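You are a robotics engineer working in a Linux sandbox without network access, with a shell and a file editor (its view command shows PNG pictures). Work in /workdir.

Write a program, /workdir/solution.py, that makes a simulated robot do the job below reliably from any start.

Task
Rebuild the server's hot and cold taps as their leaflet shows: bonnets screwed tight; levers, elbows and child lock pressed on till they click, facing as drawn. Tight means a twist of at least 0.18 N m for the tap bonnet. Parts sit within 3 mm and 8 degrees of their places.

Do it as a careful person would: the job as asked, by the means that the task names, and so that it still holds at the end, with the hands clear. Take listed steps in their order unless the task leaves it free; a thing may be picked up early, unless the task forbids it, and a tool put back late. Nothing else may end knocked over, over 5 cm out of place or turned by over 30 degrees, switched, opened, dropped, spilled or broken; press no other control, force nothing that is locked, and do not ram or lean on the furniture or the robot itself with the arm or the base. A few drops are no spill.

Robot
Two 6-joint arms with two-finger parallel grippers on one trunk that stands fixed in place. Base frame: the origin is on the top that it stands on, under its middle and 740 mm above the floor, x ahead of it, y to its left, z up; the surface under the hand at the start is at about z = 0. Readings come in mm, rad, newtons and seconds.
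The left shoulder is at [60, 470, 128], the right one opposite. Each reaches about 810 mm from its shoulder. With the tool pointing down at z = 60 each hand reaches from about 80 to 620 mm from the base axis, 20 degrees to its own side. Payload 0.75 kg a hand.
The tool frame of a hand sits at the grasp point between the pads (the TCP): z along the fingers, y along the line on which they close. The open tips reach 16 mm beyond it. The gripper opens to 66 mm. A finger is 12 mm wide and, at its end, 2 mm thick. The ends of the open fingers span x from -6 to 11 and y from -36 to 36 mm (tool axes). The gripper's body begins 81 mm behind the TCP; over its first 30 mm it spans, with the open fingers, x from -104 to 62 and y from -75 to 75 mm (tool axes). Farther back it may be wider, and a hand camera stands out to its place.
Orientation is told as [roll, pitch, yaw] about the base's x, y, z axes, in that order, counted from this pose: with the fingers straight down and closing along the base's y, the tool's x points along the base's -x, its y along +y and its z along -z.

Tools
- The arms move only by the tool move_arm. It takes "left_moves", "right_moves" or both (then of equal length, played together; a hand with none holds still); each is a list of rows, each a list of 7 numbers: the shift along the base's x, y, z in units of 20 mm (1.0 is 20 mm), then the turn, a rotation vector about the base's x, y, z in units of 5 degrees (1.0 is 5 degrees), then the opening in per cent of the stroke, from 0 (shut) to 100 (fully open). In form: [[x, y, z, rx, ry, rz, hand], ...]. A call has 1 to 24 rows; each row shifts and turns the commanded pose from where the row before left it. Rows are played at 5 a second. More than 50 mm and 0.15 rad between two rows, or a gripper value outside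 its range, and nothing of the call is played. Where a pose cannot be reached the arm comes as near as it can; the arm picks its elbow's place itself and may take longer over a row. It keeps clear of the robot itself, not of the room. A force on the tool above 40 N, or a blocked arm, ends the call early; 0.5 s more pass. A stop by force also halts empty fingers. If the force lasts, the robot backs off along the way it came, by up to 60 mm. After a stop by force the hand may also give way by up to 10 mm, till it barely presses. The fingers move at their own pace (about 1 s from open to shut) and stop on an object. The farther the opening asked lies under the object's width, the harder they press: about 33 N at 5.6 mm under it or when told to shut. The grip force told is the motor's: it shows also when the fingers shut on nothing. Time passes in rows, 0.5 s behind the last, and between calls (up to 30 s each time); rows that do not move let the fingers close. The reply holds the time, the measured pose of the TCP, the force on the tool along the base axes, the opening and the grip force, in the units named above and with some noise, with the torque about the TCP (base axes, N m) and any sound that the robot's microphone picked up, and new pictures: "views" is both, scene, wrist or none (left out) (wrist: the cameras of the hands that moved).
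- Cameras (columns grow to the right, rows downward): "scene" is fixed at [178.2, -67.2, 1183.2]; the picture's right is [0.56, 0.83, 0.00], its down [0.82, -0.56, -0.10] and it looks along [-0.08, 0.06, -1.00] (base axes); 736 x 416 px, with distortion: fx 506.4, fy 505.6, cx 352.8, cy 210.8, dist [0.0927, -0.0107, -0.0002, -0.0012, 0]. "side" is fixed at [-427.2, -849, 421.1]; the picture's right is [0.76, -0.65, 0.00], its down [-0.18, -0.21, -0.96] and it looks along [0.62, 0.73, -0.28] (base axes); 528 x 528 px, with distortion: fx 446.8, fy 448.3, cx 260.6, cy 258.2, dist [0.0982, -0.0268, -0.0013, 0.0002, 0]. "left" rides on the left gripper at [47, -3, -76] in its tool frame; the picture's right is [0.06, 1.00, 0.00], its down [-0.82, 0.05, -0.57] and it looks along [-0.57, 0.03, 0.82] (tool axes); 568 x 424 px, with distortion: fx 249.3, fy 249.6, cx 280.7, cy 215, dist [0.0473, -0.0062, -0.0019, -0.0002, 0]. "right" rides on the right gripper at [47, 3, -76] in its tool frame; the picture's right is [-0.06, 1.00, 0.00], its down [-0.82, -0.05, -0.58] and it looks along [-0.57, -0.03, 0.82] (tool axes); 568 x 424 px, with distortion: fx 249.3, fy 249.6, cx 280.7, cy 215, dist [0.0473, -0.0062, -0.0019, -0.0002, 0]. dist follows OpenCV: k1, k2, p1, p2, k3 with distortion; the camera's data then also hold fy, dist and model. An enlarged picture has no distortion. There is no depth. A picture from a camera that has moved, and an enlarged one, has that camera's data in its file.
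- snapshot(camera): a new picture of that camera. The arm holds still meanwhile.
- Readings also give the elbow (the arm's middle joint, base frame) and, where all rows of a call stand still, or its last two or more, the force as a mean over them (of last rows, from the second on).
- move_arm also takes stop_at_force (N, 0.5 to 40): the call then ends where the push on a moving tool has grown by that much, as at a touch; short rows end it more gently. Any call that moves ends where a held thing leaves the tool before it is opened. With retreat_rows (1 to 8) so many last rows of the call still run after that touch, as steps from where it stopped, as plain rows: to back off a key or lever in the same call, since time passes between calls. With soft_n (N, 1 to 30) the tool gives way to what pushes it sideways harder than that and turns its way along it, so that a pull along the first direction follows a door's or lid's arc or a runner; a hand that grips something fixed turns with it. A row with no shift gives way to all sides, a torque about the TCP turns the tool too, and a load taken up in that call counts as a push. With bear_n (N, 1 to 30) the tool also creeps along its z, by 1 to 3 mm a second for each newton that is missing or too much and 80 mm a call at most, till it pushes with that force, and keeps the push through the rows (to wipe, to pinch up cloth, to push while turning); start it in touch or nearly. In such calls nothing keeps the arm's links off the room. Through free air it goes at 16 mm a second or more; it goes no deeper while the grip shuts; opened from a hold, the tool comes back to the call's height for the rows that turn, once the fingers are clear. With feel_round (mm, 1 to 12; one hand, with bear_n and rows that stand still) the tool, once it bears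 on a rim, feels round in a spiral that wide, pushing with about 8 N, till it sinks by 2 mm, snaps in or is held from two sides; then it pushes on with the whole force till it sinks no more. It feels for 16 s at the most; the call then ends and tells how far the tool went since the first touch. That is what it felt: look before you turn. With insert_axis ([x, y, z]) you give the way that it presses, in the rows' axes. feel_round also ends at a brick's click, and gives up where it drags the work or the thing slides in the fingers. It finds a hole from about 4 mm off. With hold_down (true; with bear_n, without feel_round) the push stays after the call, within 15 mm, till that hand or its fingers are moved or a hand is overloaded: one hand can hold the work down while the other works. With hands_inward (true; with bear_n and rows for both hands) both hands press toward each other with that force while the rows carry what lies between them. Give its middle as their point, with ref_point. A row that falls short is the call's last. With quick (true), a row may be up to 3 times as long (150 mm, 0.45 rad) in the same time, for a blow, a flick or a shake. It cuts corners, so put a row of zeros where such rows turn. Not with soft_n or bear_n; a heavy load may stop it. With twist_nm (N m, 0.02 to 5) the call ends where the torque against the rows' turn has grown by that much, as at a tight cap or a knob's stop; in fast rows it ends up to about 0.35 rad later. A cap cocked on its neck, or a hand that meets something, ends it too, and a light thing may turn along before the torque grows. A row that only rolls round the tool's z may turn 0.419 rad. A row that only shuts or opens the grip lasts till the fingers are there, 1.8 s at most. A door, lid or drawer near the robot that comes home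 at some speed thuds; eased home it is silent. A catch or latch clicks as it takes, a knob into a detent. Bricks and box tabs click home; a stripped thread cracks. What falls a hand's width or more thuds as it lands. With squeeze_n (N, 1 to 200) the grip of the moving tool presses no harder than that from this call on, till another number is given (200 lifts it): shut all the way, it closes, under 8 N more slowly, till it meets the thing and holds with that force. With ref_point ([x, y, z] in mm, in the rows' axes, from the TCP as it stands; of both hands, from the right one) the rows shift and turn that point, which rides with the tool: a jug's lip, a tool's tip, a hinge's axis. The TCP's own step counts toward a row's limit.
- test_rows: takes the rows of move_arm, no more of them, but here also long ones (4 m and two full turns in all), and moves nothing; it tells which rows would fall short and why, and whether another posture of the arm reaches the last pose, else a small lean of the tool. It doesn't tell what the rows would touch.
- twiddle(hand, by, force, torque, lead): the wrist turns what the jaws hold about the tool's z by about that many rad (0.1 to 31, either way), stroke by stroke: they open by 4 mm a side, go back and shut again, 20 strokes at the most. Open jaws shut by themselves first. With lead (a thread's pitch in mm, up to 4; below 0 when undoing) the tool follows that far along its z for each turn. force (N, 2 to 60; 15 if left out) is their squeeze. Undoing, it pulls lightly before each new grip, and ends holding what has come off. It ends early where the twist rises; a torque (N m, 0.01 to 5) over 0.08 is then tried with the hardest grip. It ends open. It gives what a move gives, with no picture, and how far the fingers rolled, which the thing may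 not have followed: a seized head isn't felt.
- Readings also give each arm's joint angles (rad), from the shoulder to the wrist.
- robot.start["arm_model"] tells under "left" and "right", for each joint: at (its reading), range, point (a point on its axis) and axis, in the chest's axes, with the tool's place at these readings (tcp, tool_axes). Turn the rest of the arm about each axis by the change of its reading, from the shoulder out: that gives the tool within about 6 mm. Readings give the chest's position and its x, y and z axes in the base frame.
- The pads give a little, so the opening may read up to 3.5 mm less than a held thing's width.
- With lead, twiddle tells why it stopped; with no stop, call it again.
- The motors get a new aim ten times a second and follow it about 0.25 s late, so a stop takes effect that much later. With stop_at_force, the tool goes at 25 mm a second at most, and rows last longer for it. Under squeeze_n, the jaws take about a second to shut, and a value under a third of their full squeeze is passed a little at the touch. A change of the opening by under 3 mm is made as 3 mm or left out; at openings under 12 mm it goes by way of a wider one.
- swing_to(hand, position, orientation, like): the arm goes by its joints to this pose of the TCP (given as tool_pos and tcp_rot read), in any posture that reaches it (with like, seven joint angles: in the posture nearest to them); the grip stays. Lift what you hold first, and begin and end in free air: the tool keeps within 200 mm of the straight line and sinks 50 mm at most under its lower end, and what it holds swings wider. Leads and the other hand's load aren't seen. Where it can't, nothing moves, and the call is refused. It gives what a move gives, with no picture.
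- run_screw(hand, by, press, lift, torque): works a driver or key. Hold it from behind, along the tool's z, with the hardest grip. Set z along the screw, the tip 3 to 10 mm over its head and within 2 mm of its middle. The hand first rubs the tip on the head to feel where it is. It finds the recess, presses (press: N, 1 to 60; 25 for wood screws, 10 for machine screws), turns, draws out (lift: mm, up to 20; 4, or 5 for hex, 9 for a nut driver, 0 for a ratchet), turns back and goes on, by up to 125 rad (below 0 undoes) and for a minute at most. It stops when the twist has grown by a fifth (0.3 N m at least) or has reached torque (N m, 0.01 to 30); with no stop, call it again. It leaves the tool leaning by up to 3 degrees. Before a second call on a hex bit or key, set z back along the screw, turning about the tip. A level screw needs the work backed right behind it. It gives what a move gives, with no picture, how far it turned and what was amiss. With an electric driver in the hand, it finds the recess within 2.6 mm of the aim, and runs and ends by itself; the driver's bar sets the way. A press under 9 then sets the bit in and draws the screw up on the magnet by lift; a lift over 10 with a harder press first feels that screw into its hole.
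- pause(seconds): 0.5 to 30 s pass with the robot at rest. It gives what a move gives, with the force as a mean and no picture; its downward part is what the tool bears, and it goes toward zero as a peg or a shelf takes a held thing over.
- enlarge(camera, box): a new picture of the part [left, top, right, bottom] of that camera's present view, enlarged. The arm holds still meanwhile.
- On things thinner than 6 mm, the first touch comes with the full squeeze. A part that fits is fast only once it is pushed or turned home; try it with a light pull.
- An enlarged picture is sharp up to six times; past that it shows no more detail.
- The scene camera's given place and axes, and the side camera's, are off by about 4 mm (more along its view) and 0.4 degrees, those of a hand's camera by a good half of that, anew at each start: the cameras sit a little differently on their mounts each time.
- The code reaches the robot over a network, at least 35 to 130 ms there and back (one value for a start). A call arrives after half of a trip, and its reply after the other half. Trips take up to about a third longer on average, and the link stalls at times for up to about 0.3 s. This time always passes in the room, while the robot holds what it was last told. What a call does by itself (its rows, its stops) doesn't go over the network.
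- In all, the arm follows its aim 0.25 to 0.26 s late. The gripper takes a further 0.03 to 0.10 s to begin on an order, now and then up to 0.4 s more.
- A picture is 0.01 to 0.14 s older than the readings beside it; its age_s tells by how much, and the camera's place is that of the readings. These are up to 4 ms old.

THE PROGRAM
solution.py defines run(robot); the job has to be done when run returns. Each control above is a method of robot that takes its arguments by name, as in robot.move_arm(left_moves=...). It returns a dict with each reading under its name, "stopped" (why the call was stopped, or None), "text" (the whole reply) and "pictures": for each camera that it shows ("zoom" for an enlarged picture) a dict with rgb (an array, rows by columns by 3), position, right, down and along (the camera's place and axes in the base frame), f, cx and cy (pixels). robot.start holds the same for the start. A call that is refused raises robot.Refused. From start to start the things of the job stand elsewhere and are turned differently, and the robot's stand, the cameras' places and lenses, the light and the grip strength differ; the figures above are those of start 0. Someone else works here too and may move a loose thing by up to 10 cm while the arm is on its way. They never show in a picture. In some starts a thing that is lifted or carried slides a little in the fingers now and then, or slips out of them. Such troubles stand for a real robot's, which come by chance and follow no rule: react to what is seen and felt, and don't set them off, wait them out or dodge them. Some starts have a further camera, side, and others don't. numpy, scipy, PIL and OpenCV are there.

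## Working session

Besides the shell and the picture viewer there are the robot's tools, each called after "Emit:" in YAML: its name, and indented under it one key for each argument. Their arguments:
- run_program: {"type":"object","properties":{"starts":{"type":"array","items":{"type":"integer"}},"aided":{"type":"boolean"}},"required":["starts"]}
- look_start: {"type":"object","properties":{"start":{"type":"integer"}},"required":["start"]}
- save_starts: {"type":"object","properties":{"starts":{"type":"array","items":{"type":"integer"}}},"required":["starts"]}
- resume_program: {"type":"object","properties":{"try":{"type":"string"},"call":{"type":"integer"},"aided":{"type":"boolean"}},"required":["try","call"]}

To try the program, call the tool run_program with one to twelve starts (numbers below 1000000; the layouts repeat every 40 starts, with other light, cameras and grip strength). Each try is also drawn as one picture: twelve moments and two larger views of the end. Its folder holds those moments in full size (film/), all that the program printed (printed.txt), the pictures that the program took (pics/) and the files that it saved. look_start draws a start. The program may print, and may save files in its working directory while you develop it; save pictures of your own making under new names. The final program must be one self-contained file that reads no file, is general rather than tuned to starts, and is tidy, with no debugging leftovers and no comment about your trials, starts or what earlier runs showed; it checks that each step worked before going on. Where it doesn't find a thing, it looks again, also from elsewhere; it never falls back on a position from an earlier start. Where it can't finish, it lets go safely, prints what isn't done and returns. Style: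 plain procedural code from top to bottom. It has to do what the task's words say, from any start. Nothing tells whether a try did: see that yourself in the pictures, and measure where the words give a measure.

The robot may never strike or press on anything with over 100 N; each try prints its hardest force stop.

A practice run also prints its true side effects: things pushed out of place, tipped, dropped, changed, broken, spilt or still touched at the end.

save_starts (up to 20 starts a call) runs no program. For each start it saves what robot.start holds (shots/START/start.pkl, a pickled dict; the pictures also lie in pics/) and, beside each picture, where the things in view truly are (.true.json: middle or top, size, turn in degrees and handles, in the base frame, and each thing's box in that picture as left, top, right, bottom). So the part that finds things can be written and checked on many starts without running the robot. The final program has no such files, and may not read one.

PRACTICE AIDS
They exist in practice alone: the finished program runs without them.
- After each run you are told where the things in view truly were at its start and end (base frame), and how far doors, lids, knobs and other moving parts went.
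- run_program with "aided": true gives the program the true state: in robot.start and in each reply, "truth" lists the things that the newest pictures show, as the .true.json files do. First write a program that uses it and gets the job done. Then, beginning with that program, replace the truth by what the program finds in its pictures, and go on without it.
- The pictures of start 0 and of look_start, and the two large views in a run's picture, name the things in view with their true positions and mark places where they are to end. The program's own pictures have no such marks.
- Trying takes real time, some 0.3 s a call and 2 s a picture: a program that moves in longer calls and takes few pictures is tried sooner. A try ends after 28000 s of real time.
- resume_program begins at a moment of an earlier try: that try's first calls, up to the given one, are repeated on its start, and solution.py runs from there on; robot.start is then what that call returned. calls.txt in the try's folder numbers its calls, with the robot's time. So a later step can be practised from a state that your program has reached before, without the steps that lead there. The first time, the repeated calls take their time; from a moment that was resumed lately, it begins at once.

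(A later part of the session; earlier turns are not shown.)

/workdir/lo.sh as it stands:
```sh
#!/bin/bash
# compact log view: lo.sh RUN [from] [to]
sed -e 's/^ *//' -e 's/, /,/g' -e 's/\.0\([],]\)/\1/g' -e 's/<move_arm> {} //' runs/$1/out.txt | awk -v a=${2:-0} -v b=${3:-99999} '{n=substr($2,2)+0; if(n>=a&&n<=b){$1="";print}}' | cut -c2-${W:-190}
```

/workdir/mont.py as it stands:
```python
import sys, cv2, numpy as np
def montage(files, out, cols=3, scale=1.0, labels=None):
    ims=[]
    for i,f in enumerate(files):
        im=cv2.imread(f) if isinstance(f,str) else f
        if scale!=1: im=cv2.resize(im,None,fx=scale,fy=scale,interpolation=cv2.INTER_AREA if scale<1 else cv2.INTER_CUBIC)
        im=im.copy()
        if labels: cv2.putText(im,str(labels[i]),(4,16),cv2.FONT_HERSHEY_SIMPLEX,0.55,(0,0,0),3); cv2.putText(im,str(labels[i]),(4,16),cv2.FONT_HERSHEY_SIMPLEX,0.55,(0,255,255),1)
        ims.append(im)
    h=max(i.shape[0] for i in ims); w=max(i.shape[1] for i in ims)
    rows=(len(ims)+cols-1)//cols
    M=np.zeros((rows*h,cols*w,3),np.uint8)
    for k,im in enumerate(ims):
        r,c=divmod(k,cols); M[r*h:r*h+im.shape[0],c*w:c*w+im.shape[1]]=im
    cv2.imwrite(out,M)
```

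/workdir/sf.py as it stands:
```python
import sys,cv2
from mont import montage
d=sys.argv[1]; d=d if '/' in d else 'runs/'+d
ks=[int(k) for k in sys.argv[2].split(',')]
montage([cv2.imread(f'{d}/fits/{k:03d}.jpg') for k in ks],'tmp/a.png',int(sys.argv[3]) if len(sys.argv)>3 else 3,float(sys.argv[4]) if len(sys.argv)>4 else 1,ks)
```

```bash
cd /workdir && sed -n 700,1130p main.py
```

```text
    for q, weight, friction in zip(path, *drag(arm, np.array(path))):
        moves = np.abs(q - rest) > 7e-4
        sense = np.where(moves, np.sign(q - rest), sense)
        rest = np.where(moves, q, rest)
        orders.append(q - arm.offsets + weight + sense * friction)
    return np.array(orders), sense


def play(job, arm, poses, **options):
    """Orders a run of poses, one a row. Tells whether it was played to its end."""
    rows, last = [], arm.order
    for pose in poses:
        shift = pose[:3, 3] - last[:3, 3]
        turn = Rotation.from_matrix(pose[:3, :3] @ last[:3, :3].T).as_rotvec()
        count = int(max(norm(shift) / 48, norm(turn) / 0.145)) + 1
        row = np.r_[shift / 20 / count, np.degrees(turn) / 5 / count, arm.opening / STROKE * 100]
        rows += [[float(x) for x in row]] * count
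        last = pose
    for first in range(0, len(rows), 24):
        reply = job.robot.move_arm(**{arm.hand + "_moves": rows[first:first + 24]}, **options)
        take_readings(job, reply)
        job.clicks += "snap" in reply["text"]
        if reply["stopped"] or "out of reach" in reply["text"]:
            arm.order, arm.order_known = resting_order(arm), False
            if "commanded pose is now the measured one" in reply["text"]:
                arm.order = read_pose(reply, arm.hand)
            return False
    arm.order = last
    return True


def resting_order(arm):
    return tool_pose(arm, arm.q - arm.offsets + drag(arm, arm.q)[0])


def renew_order(job, arm):
    """The ordered pose drifts, and after a stop it is known only roughly. In free air, this sets
    it anew."""
    order = resting_order(arm)
    angles = Rotation.from_matrix(order[:3, :3] @ FINGERS_DOWN).as_euler("xyz")
    try:
        take_readings(job, job.robot.swing_to(
            hand=arm.hand, position=order[:3, 3].tolist(), orientation=angles.tolist(),
            like=job.reply[arm.hand + "_joint angles"]))
        arm.order, arm.order_known = order, True
    except job.robot.Refused:
        pass


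def follow(job, arm, path, free=True, **options):
    """Moves through a list of joint angles, one a row."""
    orders, sense = orders_for(arm, path)
    done = play(job, arm, tool_pose(arm, orders), **options)
    if done and free:
        arm.lag = np.clip(arm.lag + 0.35 * np.abs(sense) * (path[-1] - arm.q), -0.03, 0.03)
    return done


def straight(start, goal, step, degrees=7.0):
    """Poses along the straight line, without its start."""
    shift = goal[:3, 3] - start[:3, 3]
    turn = Rotation.from_matrix(goal[:3, :3] @ start[:3, :3].T).as_rotvec()
    count = int(max(norm(shift) / step, np.degrees(norm(turn)) / degrees)) + 1
    share = np.arange(1, count + 1)[:, None] / count
    return pose_of(Rotation.from_rotvec(turn * share).as_matrix() @ start[:3, :3],
                   start[:3, 3] + shift * share)


def glide(job, arm, goal, step=15.0, **options):
    """Moves the tool straight to a pose."""
    return follow(job, arm, joints_for(arm, straight(arm.pose, goal, step)), **options)


def set_grip(job, arm, opening, **options):
    arm.opening = float(np.clip(opening, 0, STROKE))
    return play(job, arm, [resting_order(arm)], **options)


def shut(job, arm, squeeze):
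    """Shuts the fingers and waits till they hold."""
    set_grip(job, arm, 0, squeeze_n=squeeze)
    for _ in range(3):
        if job.reply[arm.hand + "_gripper_force"] < 0.6 * min(squeeze, 25):
            take_readings(job, job.robot.pause(seconds=0.6))


def holds_something(job, arm):
    """Waits till the shutting fingers stand, and tells whether there is something between them."""
    for _ in range(8):
        width = arm.width
        take_readings(job, job.robot.pause(seconds=0.6))
        if width - arm.width < 0.3:
            break
    return arm.width > 1.5


def hand_view(job, arm, points=None):
    """A picture from the hand's camera, enlarged as far as still shows some points."""
    lens = arm.lens
    lens.pose = arm.pose @ arm.mount
    u = np.array([(0, 0), lens.size]) if points is None else pixels(lens, points)
    view = make_view(shrunk(take_picture(job, arm.hand, lens, u, 4.0), 560), lens.pose)
    for cuts in (FINGER_CUTS[:2], FINGER_CUTS[1:3], FINGER_CUTS[2:4]):
        corners = np.array([(c[i], c[j], c[0]) for c in cuts for i in (1, 2) for j in (3, 4)])
        for finger in finger_points(corners, arm.width):
            mask_out(view, apply(arm.pose, finger), 2 + view.f / (150 if cuts[0, 0] > 0 else 50))
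    return view


def take_picture(job, camera, lens, u, most):
    """The part of a camera's view that holds the pixels u."""
    size = np.array(lens.size, float)
    low, high = np.clip(u.min(0), 0, size), np.clip(u.max(0), 0, size)
    share = max(((high - low) / size).max(), 1 / most)
    if share > 0.9:
        return job.robot.snapshot(camera=camera)["pictures"][camera]
    corner = np.clip((low + high - share * size) / 2, 0, size - share * size)
    window = [int(round(x)) for x in np.r_[corner, corner + share * size]]
    return job.robot.enlarge(camera=camera, box=window)["pictures"]["zoom"]


# ---------------------------------------------------------------------------- keeping clear

OVER_TAPS = 150.0
MAST = frame((0, 0, 95), (0, -20, 0))


def robot_body(job):
    pieces = [turned([(0, 48), (62, 48)]), turned([(62, 38), (105, 38)]),
              turned([(0, 22), (700, 22)], at=MAST)]
    for arm in job.arms:
        foot = frame(arm.shoulder * [1, 1, 0])
        pieces += placed([turned([(0, 103), (22, 103)]), turned([(22, 68), (165, 68)]),
                          box((60, 60, 28), frame((-125, 0, 28)))], foot)
    return pieces


def obstacles(job, without=()):
    """Pieces that the arms keep clear of, each with its margin. The robot refuses to go near its
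    shoulders' feet, and there is no way up from under its leaning mast."""
    found = [(piece, 8.0) for piece in robot_body(job)]
    found += [(turned([(0, 108), (75, 108)], at=frame(arm.shoulder * [1, 1, 0])), 8.0)
              for arm in job.arms]
    found += [(box((150, 22, 350), MAST @ frame((-128, 0, 350))), 14.0)]
    if job.unit is not None:
        found += [(piece, 0.5) for piece in placed(UNIT, job.unit) if piece.form != "drawn"]
    for thing in job.things:
        if not any(thing is other for other in without):
            found += [(piece, thing.doubt) for piece in placed(SHAPES[thing.kind], thing.pose)]
    return found


def clearance(job, arm, q, width, without=(), load=()):
    """The least room round hand, forearm and load, less the margins, for rows of joint angles."""
    poses, elbow, wrist = arm_links(arm, q)
    balls = np.vstack([hand_balls(width)] + list(load))
    centres = np.einsum("nij,mj->nmi", poses[:, :3, :3], balls[:, :3]) + poses[:, None, :3, 3]
    share = np.linspace(0.15, 1, 6)[:, None]
    centres = np.concatenate([centres, wrist[:, None] + (elbow - wrist)[:, None] * share], 1)
    radii = np.r_[balls[:, 3] + balls[:, 4], np.full(6, 48.0)]
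    room = (centres[..., 2] - radii).min(1) - 0.5
    room = np.minimum(np.minimum(room, 10 * room), 30.0)
    low, high = centres.min(0), centres.max(0)
    for piece, margin in obstacles(job, without):
        middle = apply(piece.at, piece.middle)
        near = norm(np.clip(middle, low, high) - middle, axis=1) < norm(piece.half) + radii + 20
        if near.any():
            gaps = distance_to(piece, centres[:, near]) - radii[near] - margin
            room = np.minimum(room, gaps.min(1))
    return room


def joint_line(arm, a, b, step=40.0, angle=0.125):
    """Rows that lead from one set of joint angles to another."""
    poses = tool_pose(arm, np.linspace(a, b, 9))
    length = norm(np.diff(poses[:, :3, 3], axis=0), axis=1).max() * 8
    turn = norm(six_of(inv(poses[:-1]) @ poses[1:])[:, 3:], axis=1).max() * 8
    return np.linspace(a, b, int(max(length / step, turn / angle)) + 2)[1:]


def raised(arm, q, height):
    """A posture with the tool over its present place, or drawn back, at least at some height."""
    pose = tool_pose(arm, q)
    if pose[2, 3] >= height:
        return q
    inward = unit((arm.shoulder - pose[:3, 3]) * [1, 1, 0])
    for back in np.arange(0, 200, 5.0):
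        higher = joints_for(arm, frame(inward * back + [0, 0, height - pose[2, 3]]) @ pose)
        if higher[2] > min(q[2] - 0.05, 0.5):
            break
    return np.clip(higher, LOWEST + arm.offsets, HIGHEST + arm.offsets)


def drawn_in(yaw):
    """The posture in which an arm waits, high and near its shoulder."""
    return np.array([yaw, -0.42, 1.8, 0, 1.76, 0])


def room_along(job, arm, corners, width, load):
    """The least room on each leg of a way."""
    return [clearance(job, arm, np.vstack([a, joint_line(arm, a, b, 8)]), width, (), load).min()
            for a, b in zip(corners, corners[1:])]


def backed_out(job, arm, q, width, load):
    """A posture drawn back along the fingers, where that clears the way up past a handle."""
    outs = [joints_for(arm, tool_pose(arm, q) @ frame((0, 0, -back))) for back in (25, 50, 75)]
    outs = [q] + [out for out in outs if in_range(arm, out) and out[2] > 0.4]
    rooms = [min(room_along(job, arm, [q, out, raised(arm, out, OVER_TAPS)], width, load))
             for out in outs]
    return outs[np.argmax(np.minimum(rooms, 7) - np.arange(len(outs)) / 4)]


def route(job, arm, goal, width, load):
    """The corners of a way to some joint angles over whatever stands between, or None."""
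    ends = np.array([backed_out(job, arm, q, width, load) for q in (arm.q, goal)])
    tight = np.minimum(clearance(job, arm, ends, width, (), load) - 2, 0)
    lowest, best = tool_pose(arm, ends)[:, 2, 3].max() + 15, (-np.inf, None)
    direct = [(height, False) for height in (0, 110, 150, 190, 250, 330)]
    for height, inward in direct + [(190, True), (330, True)]:
        height = max(height, lowest)
        up, down = ([q, raised(arm, q, min(height, OVER_TAPS)), raised(arm, q, height)]
                    for q in ends)
        corners = up + [drawn_in(q[0]) for q in ends if inward] + down[::-1]
        rooms = room_along(job, arm, corners, width, load)
        spares = min(rooms[:2]) - tight[0], min(rooms[2:-2]) - 14, min(rooms[-2:]) - tight[1]
        if min(spares) > best[0] and spares[2] > -3:
            best = min(spares), [arm.q] + corners + [goal]
        if best[0] >= 0:
            break
    return best[1]


def travel(job, arm, goal, opening=None, load=()):
    """Goes to some joint angles, and arrives moving down; slowly where there is little room."""
    width, path = arm.width if opening is None else opening, []
    renew_order(job, arm)
    corners = route(job, arm, goal, width, load)
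    if corners is None:
        return False
    for i, room in enumerate(room_along(job, arm, corners, width, load)):
        step = 10 if room < 8 else 20 if i > len(corners) - 4 else 40
        if np.abs(corners[i + 1] - corners[i]).max() > 1e-3:
            path.append(joint_line(arm, corners[i], corners[i + 1], step))
    arm.opening = arm.opening if opening is None else opening
    return follow(job, arm, np.vstack(path))


def park(job, arm):
    goal = drawn_in(0.3 * arm.side)
    if np.abs(arm.q - goal).max() > 0.1:
        travel(job, arm, goal)


def take_turn(job, arm):
    """Only one arm works at a time."""
    for other in job.arms:
        if other is not arm:
            park(job, other)


# ------------------------------------------------------------------------------- calibration

def measure_mount(arm, view):
    """Sets the camera's place on the hand by where it sees the finger tips."""
    view.pose, view.mask = arm.given_mount, np.zeros_like(view.mask)
    shape = [drawn(points) for points in finger_points(FINGER_EDGE, arm.width)]
    tips = frame((0, 0, 16))
    _, shift = best_shift(view, shape, np.eye(4), view.f / 10, view.f / 249, 1.0)
    found = fit(view, shape, np.eye(4), tips, (5, 5, 5, 0.2, 0.2, 0.2),
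                swung(view, np.eye(4), tips[:3, 3], shift), step=0.7)
    if found.quality > 0.6:
        arm.mount = inv(found.pose) @ arm.given_mount
    return found.quality > 0.6


def unit_corners(job):
    return apply(job.unit, [(x, y, z) for x in (-40, 96) for y in (-120, 120) for z in (0, 80)])


def pointing(arm, target, lean, roll, in_tool):
    """The tool leaning away from the shoulder, with a target at some place in its frame."""
    outward = heading(target - arm.shoulder)
    pose = frame(target, (0, 0, outward)) @ frame(degrees=(0, -lean, 0))
    return pose @ frame(degrees=(0, 0, roll)) @ pose_of(FINGERS_DOWN, 0) @ frame(-np.array(in_tool))


def sight_unit(job, arm, first):
    """Where the hand's camera sees the tap unit, with the weights of that measurement."""
    view = hand_view(job, arm, None if first else unit_corners(job))
    about = job.unit @ UNIT_MIDDLE
    trials = []
    for roll in (-6, -3, 0, 3, 6) if first else (0,):
        pose = about @ frame(degrees=(0, 0, roll)) @ inv(UNIT_MIDDLE)
        score, shift = best_shift(view, UNIT, pose, 70 if first else 30, 2, 3.0)
        trials.append((score, swung(view, pose, about[:3, 3], shift)))
    start = max(trials, key=lambda trial: trial[0])[1]
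    found = fit(view, UNIT, start, start @ UNIT_MIDDLE, (20, 20, 20, 5, 5, 5), step=1.5)
    if found.quality < 0.5 or found.count < 200:
        return None
    floor = np.diag(np.r_[[0.4] * 3, np.radians([0.1] * 3)] ** 2)
    return Record(arm=arm, reading=arm.q - arm.offsets,
                  seen=inv(arm.pose) @ found.pose @ UNIT_MIDDLE,
                  weights=inv(np.linalg.cholesky(4 * found.covariance + floor)))


def adjust(job, sightings, rough):
    """Finds the joint offsets and the unit's pose that explain all sightings best."""
    def unpack(x):
        return x[:12].reshape(2, 6), rough @ motion(np.r_[x[12:14], 0, 0, 0, x[14]])

    def misfit(x):
        offsets, pose = unpack(x)
        errors = [x / np.r_[np.radians([1.2, 1.2, 1.2, 3, 3, 3] * 2), 8, 8, 0.01]]
        for s in sightings:
            tool = tool_pose(s.arm, s.reading + offsets[HANDS.index(s.arm.hand)])
            errors.append(s.weights @ six_of(inv(pose @ UNIT_MIDDLE) @ tool @ s.seen))
        return np.concatenate(errors)

    solved = least_squares(misfit, np.zeros(15), loss="soft_l1", f_scale=2.0, x_scale="jac")
    offsets, job.unit = unpack(solved.x)
    for arm, found in zip(job.arms, offsets):
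        arm.offsets = found
    take_readings(job, job.reply)
    return solved.fun[15:].reshape(-1, 6)


def calibrate(job):
    """Each arm looks at the tap unit from several sides."""
    rough, sightings = job.unit, []
    for arm in job.arms:
        take_turn(job, arm)
        count = 0
        for lean, roll, distance in [(20, 0, 135), (5, 40, 120), (35, 0, 110), (5, -40, 120),
                                     (25, 25, 160), (25, -25, 160), (10, 0, 180)]:
            middle = (job.unit @ UNIT_MIDDLE)[:3, 3]
            poses = [pointing(arm, middle, lean + more, roll, (15, 0, distance))
                     for more in range(0, 40, 5)]
            q = joints_for(arm, np.array(poses))
            q = q[in_range(arm, q) & (q[:, 2] > 0.55) & (clearance(job, arm, q, STROKE) > 20)]
            if count == 4 or not len(q) or not travel(job, arm, q[0], STROKE):
                continue
            sighting = sight_unit(job, arm, count == 0)
            if sighting:
                sightings.append(sighting)
                adjust(job, sightings, rough)
                count += 1
        if count < 2:
            return False
    return True


# ----------------------------------------------------------------------------------- finding

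RESTING, PERCHED = (4, 4, 0.8, 0.6, 0.6, 4), (4, 4, 3, 8, 8, 8)
SURE = 0.66


def thing(name, pose, quality=1.0, doubt=3.0):
    """side: the tap that it is on; fast: fastened there; doubt: the margin that the arms keep;
    near: seen from close by; glimpsed: seen only in part; spread: how far a new fit may move it."""
    return Record(kind=name, pose=pose, quality=quality, doubt=doubt, side=None, fast=False,
                  clicked=False, near=False, glimpsed=False, spread=RESTING)


def place_of(part):
    return apply(part.pose, middle_of(SHAPES[part.kind]))


def loose(job, name):
    return [part for part in job.things if part.kind == name and part.side is None]


def forget(job, gone):
    job.things = [part for part in job.things if not any(part is other for other in gone)]


def fitted_pieces(job):
    return [piece for part in job.things if part.side is not None
            for piece in placed(SHAPES[part.kind], part.pose)]


def block_pieces(job):
    return [piece for block in loose(job, "block") for piece in placed(SHAPES["block"], block.pose)]


def floor_at(job, point):
    """The height of the top, plate or block under a point."""
    slabs = placed(UNIT[1:2], job.unit) + [p for p in block_pieces(job) if p.form == "box"]
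    return max([0.0] + [2 * slab.half[2] for slab in slabs
                        if distance_to(slab, np.r_[point[:2], slab.half[2]]) < 0])


def resting(name, rest):
    """A part's pose at rest on the origin, with its middle straight above that."""
    turn = pose_of(Rotation.from_euler("XYZ", rest, degrees=True).as_matrix(), 0)
    middle = apply(turn, middle_of(SHAPES[name]))
    return frame((-middle[0], -middle[1], -heights_of(SHAPES[name], turn)[0])) @ turn


def coloured(view, name):
    """Which pixels have a part's colour; grey takes on some of a picture's strong tint."""
    light, a, b = np.moveaxis(view.lab, 2, 0)
    tint = max(np.median(np.hypot(a, b)[::8, ::8]) / 38, 1) if KINDS[name].grey else 1
    values = np.dstack([light, np.hypot(a, b) / tint, np.degrees(np.arctan2(b, a)) % 360])
    return np.any([((values >= limits[:, 0]) & (values <= limits[:, 1])).all(2)
                   for limits in KINDS[name].colour], 0)


def colour_share(view, name, pose, screens=()):
    """How much of a part has its colour, as far as it is in sight."""
    points = apply(pose, inner_points(SHAPES[name]))
    points = points[in_sight(view, points) & ~hidden_by(screens, points, view.pose[:3, 3])]
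    x, y = np.round(pixels(view, points)).astype(int).T
    return float(coloured(view, name)[y, x].mean()) if len(points) else 0.0


def has_colour(view, part, screens):
    """Bright metal mirrors its surroundings, so less of it shows its own colour."""
    mirrors = part.kind == "spring" or (part.kind == "bonnet" and part.quality > 0.74)
    return colour_share(view, part.kind, part.pose, screens) >= (0.25 if mirrors else 0.45)


def shows_bore(view, lever):
    """Whether a lever that seems upright has the dark hole of its underside on top."""
    top = apply(lever.pose, np.vstack([np.zeros(3), 8 * level_ways(45)]) + [0, 0, 18.8])
    x, y = np.clip(pixels(view, top), 0, np.array(view.size) - 1).astype(int).T
    return view.lab[y[0], x[0], 0] < 0.55 * np.median(view.lab[y, x, 0])


def mask_points(view, points, margin):
```

```bash
cd /workdir && W=200 ./lo.sh 073_start1103 238 290; ./py sf.py 073_start1103 23,24,25,28,29,39 3 0.9
```

```text
#238 MOVE FAILED
#241 closer stem[278,-37,31] q0.96 -> ['stem[278,-37,30] q0.98n'] pic40
#241 == stem[278,-37,30] q0.98n side -1 left cost 6.2 6.2 sort [1,0,0] q [-1.2,0.8,0.9,0,1.4,1.7]
#247 look True q0.84 col1.00 d [2.2,-0.4,-0.2] pic41
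#249 look True q0.82 col1.00 d [-0.1,-0.1,-0.3] pic42
#256 grip w6.7 f11.5 miss [3.5,0]
#259 held q0.76 w5.1 d [0,0.1,0.8] [-1,-2,0] pic43
#262 held q0.80 w5.1 d [0.2,-0,0.4] [0,0,0] pic44
#264 held q0.84 w5.1 d [0,-0,-0] [0,0,0] pic45
#266 held q0.83 w5.1 d [-0,0,-0] [0,0,0] pic46
#271 lowered True us q0.77 [0.5,-0.5,-0.6] from [0.3,-0.4,0.9] to [0.1,-0.4,-2.8] dF [2,-4,6] w5.1 lean 2
#277 INSPECT stem -1 True q0.83 col1.00 [0.2,0.3,-0.6] tilt0 turn0 us q0.85 [0.6,-0.3,-0.5] pic47 TRUE [242,-8] z[56,108] yaw-177 tilt0
#277 STEP spring cpu 105
#283 closer spring[146,-245,7] q0.77 -> ['spring[147,158,7] q1.08n','spring[144,-243,7] q0.93n'] pic48
#283 == spring[144,-243,7] q0.93n side -1 right cost 0.4 0.2 sort [0,0,0] q [1.2,-0.1,2.4,-0,0.8,-0.1]
#286 look True q0.65 col0.71 d [-0.1,0.3,0.4] pic49
#288 look False q0.07 col0.00 d [0,0,0] pic50
#289 MOVE FAILED
#289 == spring[147,158,7] q1.08n side 1 left cost 0.4 0.2 sort [0,0,0] q [-1.3,0.1,2.1,-0,0.9,0]
```

View /workdir/tmp/a.png

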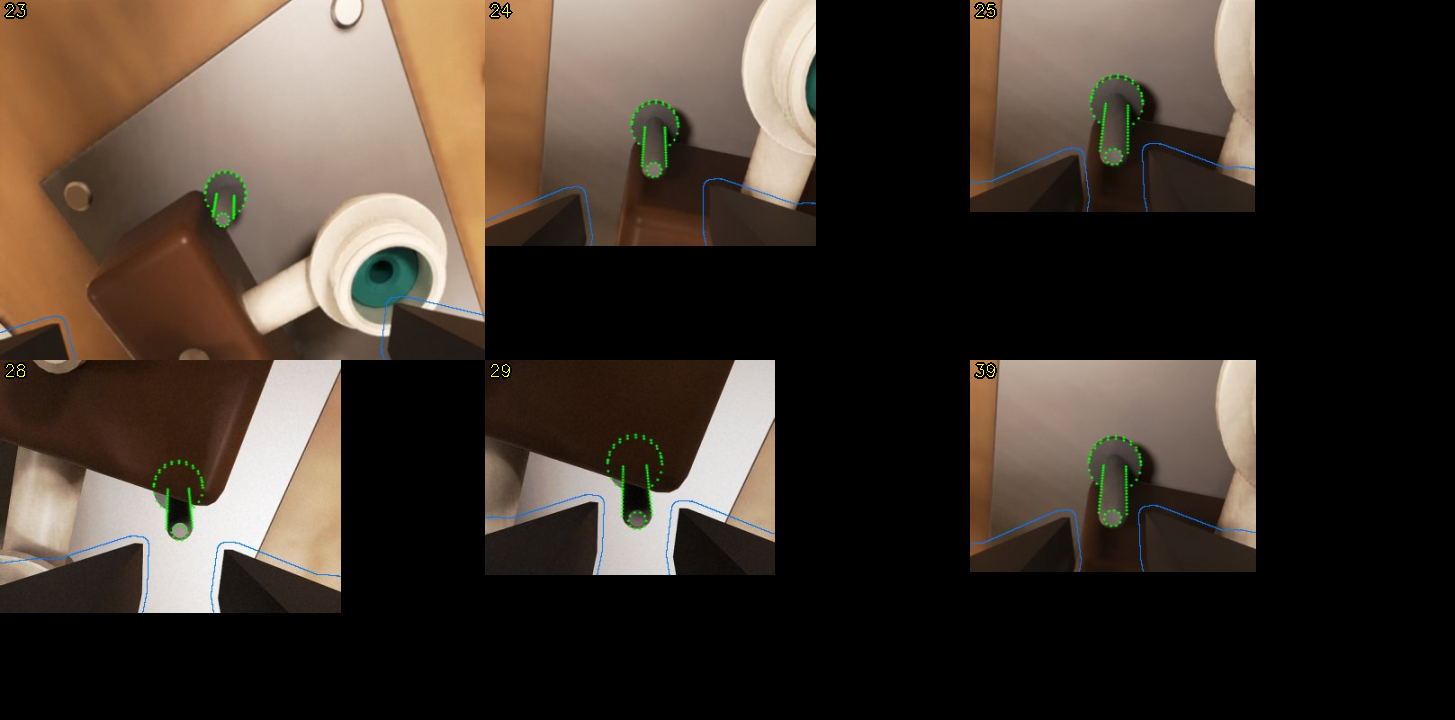

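```bash
cd /workdir && cat src/b_models.py
```

```text
# -------------------------------------------------------------------------------- the things
# The tap unit's frame lies on the top between the taps, with x toward the manifold and y toward
# the hot tap. A part's frame lies in the middle of its underside, turned as when it is fitted.

HOT, COLD = 1, -1
TAP_Y, POST_X, RIM_Z, MANIFOLD_Z = 48.0, 62.0, 82.0, 63.9
PEDESTAL = np.array([48.0, 0, 18])
COIL_PITCH = 2.9


def tap_unit():
    """Manifold and plate; then for each tap its body, post, pipe, label and screws."""
    shape = [box((19.9, 84.85, 29.95), frame((59.9, 0, 33.95)), 5.5),
             box((64.3, 114.3, 2), frame((28.3, 0, 2)), 0.5)]
    for side in (HOT, COLD):
        y = side * TAP_Y
        label = [(45.7, 3.8), (58, 3.8), (58, 34.2), (45.7, 34.2), (45.7, 3.8)]
        shape += [
            turned([(21.5, 5.84), (34.5, 7.6)], [(21.5, 5.84)], (), frame((0, y, 0))),
            turned([(34.5, 7.6), (44, 15.17), (62.1, 15.17)], [(44, 15.17)],
                   [(49.9, -1), (50, 10.27)], frame((0, y, 0))),
            turned([(62.15, 19.12), (65.05, 19.12)], [(62.15, 19.12), (65.05, 19.12)],
                   [(0, 10.27)], frame((0, y, 0))),
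            turned([(65.05, 13.82), (81.2, 13.82), (RIM_Z, 13)], [(80.6, 10.27)],
                   [(80.6, 10.27), (RIM_Z, 11.5)], frame((0, y, 0))),
            turned([(MANIFOLD_Z, 5.08), (74.3, 5.08)], [(MANIFOLD_Z, 5.08)], (),
                   frame((POST_X, y, 0))),
            turned([(13, 7.6), (40, 7.6)], [(40, 7.6)], (), frame((0, y, 50.75), (0, 90, 0))),
            drawn([(a, side * b, MANIFOLD_Z) for a, b in label])]
        shape += [turned([(4, 4.44), (5, 4.44)], [(5, 4.44)], (), frame((x, side * 104.25, 0)))
                  for x in (-26.35, 82.7)]
    return shape


def lever_shape(with_peg):
    shape = [turned([(0, 11), (18.8, 11)], [(0, 11), (18.8, 11), (0, 4.8), (1.5, 3.3)],
                    [(0, 4.8), (1.5, 3.3), (12, 3.3), (12.1, -1)]),
             box((12, 8.95, 5.25), frame((-21, 0, 5.2)), 1.4),
             box((11.8, 12.9, 5.35), frame((-40.05, 0, 5.15)), 3.6)]
    return shape + [turned([(18.8, 3), (24.8, 3), (25.8, 2)], [(25.8, 2)])] * with_peg


def elbow_shape():
    outlet = frame((0, 0, 20.5), (0, 90, 0))
    return [turned([(0.35, 8.95), (25, 8.95), (28, 5.9)], [(0.35, 8.95), (14, 8.95), (28, 5.9)],
                   [(14, 6), (14.1, -1)]),
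            turned([(7, 6.2), (28.5, 6.2)], [(28.5, 6.2)], (), outlet),
            turned([(19.85, 8.9), (22, 8.9)], [(19.85, 8.9), (22, 8.9)], (), outlet)]


UNIT = tap_unit()
UNIT_MIDDLE = frame((30, 0, 50))

SHAPES = {
    "cup": [turned([(0, 8.4), (1.55, 9.93), (19.5, 9.93), (20, 9.5)],
                   [(0, 8.4), (1.55, 9.93), (6.15, 9.93), (19.5, 9.93), (20, 4.8), (18.45, 3.26)],
                   [(5.9, -1), (6, 3.26), (18.45, 3.26), (20, 4.8)])],
    "stem": [turned([(0, 3), (14.1, 3)], [(0, 3)]),
             turned([(14.1, 7), (16.7, 7)], [(14.1, 7), (16.7, 7)]),
             turned([(16.7, 3), (50.8, 3), (52, 1.8)], [(52, 1.8)])],
    "spring": [turned([(0.7, 6.5), (15, 6.5)], [(0.7, 6.5), (15.3, 6.2), (15.3, 5.05)],
                      [(0, 5.05)])],
    "ring": [turned([(0.5, 18.4), (4.6, 18.4)],
                    [(0.5, 18.4), (4.6, 18.4), (4.5, 14.05), (0.5, 14.05)], [(0, 14.05)])],
    "bonnet": [turned([(0.4, 18.7), (19.5, 18.7), (19.6, 18.5), (22.4, 18.5)],
                      [(0.4, 18.7), (22.3, 18.5), (22.4, 4.05), (1.2, 14.4)],
                      [(0, 15.6), (19, 14.4), (19.1, 4.05)])],
    "elbow": elbow_shape(),
    "red lever": lever_shape(True),
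    "blue lever": lever_shape(False),
    "block": [box((75, 28, 4), frame((0, 0, 4))),
              turned([(8, 16), (18, 16)], [(8, 16), (18, 16)], (), frame((48, 0, 0))),
              turned([(8, 3.5), (16, 3.5)], [(16, 3.5)]),
              turned([(8, 8.5), (18, 8.5)], [(8, 8.5), (18, 8.5), (18, 3.5)], (),
                     frame((-48, 0, 0)))],
    "leaflet": [box((1, 210, 152), frame((76, 0, 132), (0, 30, 0)))],
    "lock": [turned([(0.1, 9), (11.6, 9), (13.6, 7)], [(0.1, 9), (11.6, 9), (13.6, 7), (0, 4.3)],
                    [(8.5, 3.3), (8.6, -1)])],
}

# The edge of a finger near its tip as the hand's camera sees it; y counts from the pad.
FINGER_EDGE = np.array([(13.35, 13.05, -9.35), (8.42, 1.65, 15.97), (8.72, 0, 15.06),
                        (-1.09, -0.1, 14.85), (-10.05, 2.43, -9.35)])
# Cuts through a finger: z, least and greatest x, inner and outer y.
FINGER_CUTS = np.array([(15.5, -1.1, 8.6, 0, 2), (-9.35, -10.05, 13.35, 2.4, 13.05),
                        (-35, -22.5, 22, 4.8, 23), (-50, -30, 30, 6, 28), (-78, -22, 22, 8, 28)])


def finger_points(points, width):
    return [(points + [0, width / 2, 0]) * [1, side, 1] for side in (1, -1)]


def hand_balls(width):
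    """Balls (x, y, z, radius, margin) in the tool frame that cover the hand."""
    balls = []
    for z in (14.6, 12, 8.5, 4, -2, -9, -18, -30, -45, -64):
        low, high, inner, outer = (np.interp(-z, -FINGER_CUTS[:, 0], c) for c in FINGER_CUTS.T[1:])
        r = (outer - inner) / 2
        for x in np.linspace(low + r, high - r, 3):
            balls += [(x, side * (width / 2 + inner + r), z, r, (15 - z) / 25) for side in (1, -1)]
    balls += [(x, y, -90, 14, 4) for x in (-12, 12) for y in np.linspace(-64, 64, 8)]
    balls += [(x, y, z, 16, 5) for x, z in ((-92, -110), (-71, -123)) for y in (-8, 8)]
    balls += [(51, 0, -82, 12, 4), (33, 0, -84, 8, 4), (-45, 0, -122, 16, 5), (-8, 0, -115, 28, 5),
              (0, 0, -150, 32, 6), (0, 0, -195, 42, 8)]
    return np.array(balls)


PINCH, TIP = np.array([3.7, 0, 14.0]), np.array([3.7, 0, 16.0])
UPRIGHT, LYING, INVERTED = (0, 0, 0), (0, 90, 0), (180, 0, 0)
ANY_HUE = (-180, 540)


def hold(point, width, turns=range(0, 360, 15), axis=(0, 0, 1), cost=0.0, aside=0.0, lean=181):
    """Frames in a part, with y along the line on which the fingers close, and its width there.
    lean: how far from the part's top the fingers may come."""
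    frames = [frame(point, np.multiply(axis, turn)) @ frame((0, aside, 0)) for turn in turns]
    return Record(frames=frames, width=width, cost=cost, lean=lean)


def kind(sides, colour, rests, holds, seat, mouth, let_go, squeeze, **more):
    """colour: one or more ranges of its lightness, chroma and hue.
    rests: the ways it can rest on a top, as turns about its x, y and z; the usual ones lead.
    topples: slants from which it falls upright, for a part that can't be turned over otherwise.
    seat, mouth, let_go: its underside's height when home, at the first touch and when released.
    clear: the height from which it has to come straight down.
    stir, lead: the circling and the offset toward the camera with which it is put in.
    short: how far toward the shoulder it is aimed; on an edge, the arm gives way outward.
    lean: the most that the tool may lean while it is put in.
    cant: how the tool is tipped for that, so that a finger inside it keeps off the stem.
    by_feel: whether it is held firmly, and felt onto its post where it sticks.
    opens: how much the fingers open to let it go.
    top: the height on it where it is pressed home, and the fingers' opening for that.
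    """
    usual = dict(usual=1, topples=[], x=0.0, round=True, soft=False, clear=mouth, stir=0.6,
                 lead=0.0, short=0.0, lean=29, cant=np.eye(4), by_feel=False, opens=8, top=None,
                 grey=ANY_HUE in colour)
    return Record(sides=sides, colour=np.reshape(colour, (-1, 3, 2)), rests=rests, holds=holds,
                  seat=seat, mouth=mouth, let_go=let_go, squeeze=squeeze, **{**usual, **more})


def lever_kind(side, colour, tilt):
    return kind([side], colour, [UPRIGHT, (180, tilt, 0), (90, 0, -2.5), (-90, 0, 2.5)],
                [hold((0, 0, 9), 22, (0, 180, -15, 15, 165, 195)),
                 hold((-18, 0, 5.2), 10.5, (90, -90), (1, 0, 0), 0.5),
                 hold((0, 0, 15.5), 22, (90, 270), cost=3, lean=54)],
                95, 108.2, 97, 15, round=False, top=(18.8, 13), topples=[(0, -52, 0), (0, -66, 0)])


# In the leaflet's order.
KINDS = {
    "cup": kind([HOT, COLD], [(15, 101), (12, 150), (160, 215), (1, 25), (4, 150), (135, 225)],
                [UPRIGHT, LYING, INVERTED],
                [hold((0, 0, 15), 19.8)], 50, RIM_Z, 73, 5, soft=True, stir=1.2, lead=0.7),
    "stem": kind([HOT, COLD], [(0, 72), (0, 19), ANY_HUE], [UPRIGHT, (0, 96.7, 0)],
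                 [hold((0, 0, 32), 6), hold((0, 0, 45), 6, cost=0.5)], 56, 70, 60, 10, clear=RIM_Z,
                 lean=59),
    "spring": kind([HOT, COLD], [(0, 101), (0, 24), ANY_HUE], [UPRIGHT, LYING],
                   [hold((0, 0, 9.5), 12.6)], 72.7, 108, 90, 8, usual=2, lean=59),
    "ring": kind([HOT, COLD], [(0, 55), (0, 15), ANY_HUE], [UPRIGHT, LYING],
                 [hold((0, 0, 2.8), 5.3, aside=15.75), hold((0, 0, 4.2), 5.3, cost=3, aside=15.75)],
                 66, 84, 82.3, 10, clear=108, opens=3, stir=0, topples=[(0, 50, 0), (0, 130, 0)],
                 cant=swing(PINCH - [0, 15.75, 0], (6, 0, 0))),
    "bonnet": kind([HOT, COLD], [(48, 101), (0, 27), ANY_HUE], [UPRIGHT, LYING, INVERTED],
                   [hold((0, 0, 12), 37)], 71, 88, 78, 12, clear=108),
    "elbow": kind([HOT, COLD], [(15, 90), (46, 150), (39, 68), (70, 101), (60, 150), (39, 98)],
                  [(90, 0, -5.3), (-90, 0, 5.3), UPRIGHT, (0, 37, 0), (180, 3, 0)],
                  [hold((0, 0, 15), 18, (0, 180)), hold((9.9, 0, 20.35), 37.8, (90, 270), cost=2),
                   hold((0, 0, 14), 28, (90, -90), (1, 0, 0), 2)],
                  64, 76, 67, 6, usual=2, x=POST_X, round=False, soft=True, short=1.0,
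                  by_feel=True, top=(28, 0)),
    "red lever": lever_kind(HOT, [(15, 95), (22, 150), (5, 43)], 17),
    "blue lever": lever_kind(COLD, [(10, 101), (11, 150), (240, 305)], 12),
    "lock": kind([HOT], [(45, 101), (14, 150), (88, 120), (30, 101), (48, 150), (70, 120)],
                 [UPRIGHT, LYING, INVERTED], [hold((0, 0, 6.5), 18)], 114, 121, 116, 12,
                 top=(13.6, 0)),
}
```

```bash
cd /workdir && cat src/h_planning.py
```

```text
# ---------------------------------------------------------------------------------- planning

ROOM_FOR_FINGERS = 9.0
RELAY_COST = 3.0


def seat_of(job, name, side, height=None, turn=0):
    """The pose of a fitted part, or of one held over its place."""
    spec = KINDS[name]
    height = spec.seat if height is None else height
    return job.unit @ frame((spec.x, side * TAP_Y, height), (0, 0, turn))


def nearest_arm(job, point):
    return min(job.arms, key=lambda arm: norm(point - arm.shoulder))


def cheapest(plans):
    return min(plans, key=lambda plan: plan.cost, default=Record(cost=np.inf))


def imagined(job, things):
    return Record(**{**vars(job), "things": things})


def posture_costs(job, arm, poses, starts, width, without=(), load=()):
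    """How awkward it is to come down to some tool poses; infinite where it can't be done."""
    low, high = joints_for(arm, poses), joints_for(arm, starts)
    costs = np.full(len(poses), np.inf)
    ok = in_range(arm, low) & in_range(arm, high) & (high[:, 2] > 0.42)
    if ok.any():
        low, high = low[ok], high[ok]
        room = clearance(job, arm, np.vstack(np.linspace(low, high, 4)), width, without, load)
        room = room.reshape(4, -1)
        lean = angle_between(poses[ok, :3, 2], [0, 0, -1])
        cost = ((lean / 35) ** 2 + (low[:, 5] / 2.2) ** 2 + (low[:, 3] / 1.0) ** 2
                + (np.maximum(0.8 - high[:, 2], 0) / 0.3) ** 2 + np.maximum(low[:, 4] - 1.95, 0) * 3
                + (np.maximum(low[:, 2] - 2.5, 0) / 0.2) ** 2 * (0.5 + lean / 20)
                + 1.5 * np.exp(-room[:3].min(0).clip(-2) / 3) + 1.5 * np.exp(-room[3].clip(0) / 6)
                + 3 * np.maximum(-room.min(0), 0))
        costs[ok] = np.where(room.min(0) > -1.5, cost, np.inf)
    for failed, penalty in job.failed_grips:
        apart = six_of(inv(failed) @ poses)
        costs += penalty * ((norm(apart[:, :3], axis=1) < 12) & (norm(apart[:, 3:], axis=1) < 0.4))
    return costs


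def hover_height(part, grip):
    """How far over a grip the hand stops to look: clear of any part that may stand there."""
    top = heights_of(SHAPES[part.kind], part.pose)[1]
    return max(top + 25, 62) - apply(part.pose @ grip, PINCH)[2]


def ways_to_pick(job, arm, part, slants=(0,)):
    """The grips that an arm can take on a part, as tool poses in its frame, the cheapest first."""
    ways, leans = [], np.arange(-180, 180, 7.5)
    from_above = pose_of(FINGERS_DOWN, 0) @ frame(-PINCH)
    leaning = np.array([frame(degrees=(0, lean, 0)) for lean in leans])
    for rank, way in enumerate(KINDS[part.kind].holds):
        options = []
        for start in way.frames:
            for slant in slants if abs((part.pose @ start)[2, 1]) < 0.2 else ():
                grips = start @ leaning @ frame(degrees=(slant, 0, 0)) @ from_above
                options += [Record(grip=grip, width=way.width, sort=(rank, lean, slant))
                            for grip, lean in zip(grips, leans) if (part.pose @ grip)[2, 2] < -0.55
                            and angle_between(grip[:3, 2], [0, 0, -1]) < way.lean]
        if options:
            poses = part.pose @ np.array([option.grip for option in options])
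            above = lifted(poses, hover_height(part, options[0].grip))
            costs = posture_costs(job, arm, poses, above, way.width + ROOM_FOR_FINGERS, [part])
            for option, cost in zip(options, costs):
                option.cost = cost + way.cost + abs(option.sort[2]) / 5
            ways += [option for option in options if option.cost < np.inf]
    return sorted(ways, key=lambda way: way.cost)


def with_sight(job, costs, cameras, point, radius):
    """Adds to the cheaper costs for what the unit or the robot's body hides round a point."""
    screens = placed(UNIT, job.unit) + robot_body(job)
    around = round_about(point, radius)[[0, 1, 3, 4]]
    seeing = np.full(len(costs), np.inf)
    for i in np.argsort(costs):
        if costs[i] < seeing.min():
            seeing[i] = costs[i] + 1.5 * hidden_by(screens, around, cameras[i, :3, 3]).sum()
    return seeing


def target_of(poses, above, extra, lean=65, side=None, yielding=(), hooked=None):
    """Poses to which a part may be brought, those from which it comes, and their extra costs.
    lean: the most that the tool may lean; side: the tap; yielding: things that may be brushed;
    hooked: the spring into which a stem is put."""
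    return Record(poses=poses, above=above, extra=np.array(extra), lean=lean, side=side,
                  yielding=list(yielding), hooked=hooked)


def goal_costs(job, arm, part, grip, width, target, more_lean=0):
    """How awkward each of a target's poses is for a part that is held in some grip."""
    grip = grip @ KINDS[part.kind].cant
    poses, above = target.poses @ grip, target.above @ grip
    if target.hooked:
        load = covering_balls(placed(SHAPES[part.kind], inv(grip)), 0.5)
        costs = posture_costs(job, arm, poses, above, width, [part, target.hooked], load)
        costs = with_sight(job, costs + target.extra, poses @ arm.mount, place_of(target.hooked), 5)
    else:
        costs = posture_costs(job, arm, poses, above, width + KINDS[part.kind].opens,
                              [part] + target.yielding) + target.extra
    lean = angle_between(poses[:, :3, 2], [0, 0, -1])
    return np.where(lean < target.lean + more_lean, costs, np.inf)


def plan_move(job, arm, part, ways, target, *further):
    """The best of some grips with which the arm can bring a part to a target, and further ones."""
    best, tried = Record(cost=np.inf), set()
    for way in ways:
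        if way.cost + target.extra.min() >= best.cost:
            break
        if not (KINDS[part.kind].round and way.sort in tried):
            tried.add(way.sort)
            cost = way.cost + sum(goal_costs(job, arm, part, way.grip, way.width, each).min()
                                  for each in (target, *further))
            best = cheapest([best, Record(cost=cost, arm=arm, part=part, way=way, target=target,
                                          held=None)])
    return best


def tap_target(job, name, side):
    """The poses in which a part may be let go on its tap; a wrong heading costs extra."""
    spec, turns = KINDS[name], np.arange(-180, 180, 15)
    poses = np.array([seat_of(job, name, side, spec.let_go, turn) for turn in turns])
    extra = np.where(spec.round | (turns == 0), 0, 1.5 + np.abs(turns) / 90)
    return target_of(poses, lifted(poses, spec.clear + 14 - spec.let_go), extra, spec.lean, side,
                     [part for part in job.things if name == "ring" and part.side == side])


def plan_fitting(job, part, side):
    target = tap_target(job, part.kind, side)
    return cheapest(plan_move(job, arm, part, ways_to_pick(job, arm, part), target)
                    for arm in job.arms)


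def free_spots(job, part, side):
    """A few places on the top, well apart, where a part for some tap can be put down."""
    spots = np.array([(x, y, 0.0) for x in range(0, 460, 20) for y in range(-340, 341, 20)])
    room = np.min([distance_to(piece, spots + [0, 0, height]) for height in (5, 100)
                   for piece, _ in obstacles(job, [part])], 0) - footprint(part.kind) / 2
    far = [norm((spots - nearest_arm(job, place).shoulder)[:, :2], axis=1)
           for place in (place_of(part), seat_of(job, part.kind, side)[:3, 3])]
    costs = np.maximum(np.abs(np.array(far) - 380) - 90, 0).sum(0) + 3 * np.maximum(70 - room, 0)
    chosen = []
    for i in np.argsort(costs):
        if room[i] > 25 and len(chosen) < 4 and all(norm(spots[i] - s) > 90 for s in chosen):
            chosen.append(spots[i])
    return chosen


def onward_cost(job, part, side):
    """What it takes to go on from a pose: to fit the part, or else to stand it upright first."""
    halfway = [way.cost + RELAY_COST + 4 for arm in job.arms for way in ways_to_pick(job, arm, part)
               if way.grip[2, 2] < -0.62 and part.pose[2, 2] < 0.5]
    return min([plan_fitting(job, part, side).cost, 20] + halfway)


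def relay_choices(job, part, side):
    """Ways to put a part down, the best first: a rest, places, and the cost under which a plan
    found before will do."""
    spec, spots = KINDS[part.kind], free_spots(job, part, side)
    lying = [rest for rest in spec.rests if abs(resting(part.kind, rest)[2, 2]) < 0.2]
    lying.sort(key=lambda rest: -(resting(part.kind, rest)[2] @ part.pose[2]))
    choices = [(UPRIGHT, spots, 16)] + [(rest, [spot], 22 if i else 16)
                                        for i, spot in enumerate(spots) for rest in lying]
    if spec.topples and part.pose[2, 2] < (0.5 if spec.round else -0.5):
        choices = [(rest, spots, 30) for rest in spec.topples]
    choices += [(rest, spots, 30) for rest in spec.rests if rest[0] == 180]
    return choices if spots else []


def relay_target(job, part, side, rest, spots):
    """A part's poses at rest on some spots. A round one can be laid down on any side."""
    name, spec, poses, extra = part.kind, KINDS[part.kind], [], []
    others = imagined(job, [other for other in job.things if other is not part])
    laid_down = spec.round and rest[1] and abs(part.pose[2, 2]) > 0.5
    spins = [frame(degrees=(0, 0, spin)) for spin in range(0, 360, 15 if laid_down else 360)]
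    for spot, turn in product(spots, range(0, 360, 30)):
        pose = frame(spot, (0, 0, turn)) @ resting(name, rest)
        if rest in spec.topples or rest[0] == 180:
            onward = 10
        elif turn == 0 or not (rest == UPRIGHT and spec.round):
            onward = onward_cost(others, thing(name, pose), side)
        poses += [pose @ spin for spin in spins]
        extra += [RELAY_COST + onward] * len(spins)
    return target_of(np.array(poses), lifted(np.array(poses), 40), extra)


def plan_relay(job, part, side):
    """Where to put a part down so that it can be fitted, or stood upright, more easily."""
    best, ways = cheapest([]), [ways_to_pick(job, arm, part) for arm in job.arms]
    if not any(ways):
        ways = [ways_to_pick(job, arm, part, (-20, -10, 10, 20)) for arm in job.arms]
    for rest, spots, good_enough in relay_choices(job, part, side) if any(ways) else ():
        if best.cost >= good_enough:
            target = relay_target(job, part, side, rest, spots)
            best = cheapest([best] + [plan_move(job, arm, part, own, target)
                                      for arm, own in zip(job.arms, ways)])
    return best


def shut_in(job, spring):
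    """Whether a spring stands under a tap, or so near the unit that the fingers hardly fit."""
    if spring.pose[2, 2] < 0.9:
        return False
    way_up = place_of(spring) + np.outer(np.arange(10, 70, 5), [0, 0, 1])
    stems = [thing("stem", seat_of(job, "stem", side), doubt=0.5) for side in (HOT, COLD)]
    ways = [way for arm in job.arms for way in ways_to_pick(imagined(job, stems), arm, spring)]
    return cheapest(ways).cost > 5 or any(distance_to(piece, way_up).min() < 7.5
                                          for piece in solid(placed(UNIT, job.unit)))


def plan_hooking(job, spring):
    """How to put a stem's end into a spring, at a slant where there is no room above it."""
    poses, extra = [], []
    for tilt, axis in [(0, np.zeros(3)), *product((12, 24, 34), level_ways(30))]:
        slanted = frame(spring.pose[:3, 3] + [0, 0, 12], tilt * axis)
        poses += [slanted @ frame((0, 0, tilt / 10 - 6), (0, 0, turn))
                  for turn in range(0, 360, 30)]
        extra += [tilt / 15] * 12
    target = target_of(np.array(poses), np.array(poses) @ frame((0, 0, 75)), extra, hooked=spring)
    onward = tap_target(job, "stem", wanted(job, "stem")[0])
    return cheapest(
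        plan_move(job, arm, stem, [way for way in ways_to_pick(job, arm, stem) if way.sort[0] == 1
                                   and abs(way.sort[1]) < 31], target, onward)
        for stem in likeliest(job, "stem") for arm in job.arms)


def likeliest(job, name):
    return sorted(loose(job, name), key=lambda part: -part.quality)[:len(wanted(job, name))]


def choose_plan(job, name):
    """The next move for the parts of one kind: which of them goes to which tap, and how."""
    sides = wanted(job, name)
    for spring in likeliest(job, "spring") if name == "stem" else ():
        plan = plan_hooking(job, spring) if shut_in(job, spring) else cheapest([])
        if plan.cost < np.inf:
            return plan
    pairings = [[(part, side, plan_fitting(job, part, side))
                 for part, side in zip(likeliest(job, name), order)]
                for order in (sides, sides[::-1])[:len(sides)]]
    pairing = min(pairings, key=lambda pairs: sum(min(plan.cost, 12) for _, _, plan in pairs))
    for part, side, plan in sorted(pairing, key=lambda pair: pair[2].cost):
        if plan.cost > RELAY_COST + 1:
            plan = cheapest([plan, plan_relay(job, part, side)])
        if plan.cost < np.inf:
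            return plan
    return None
```

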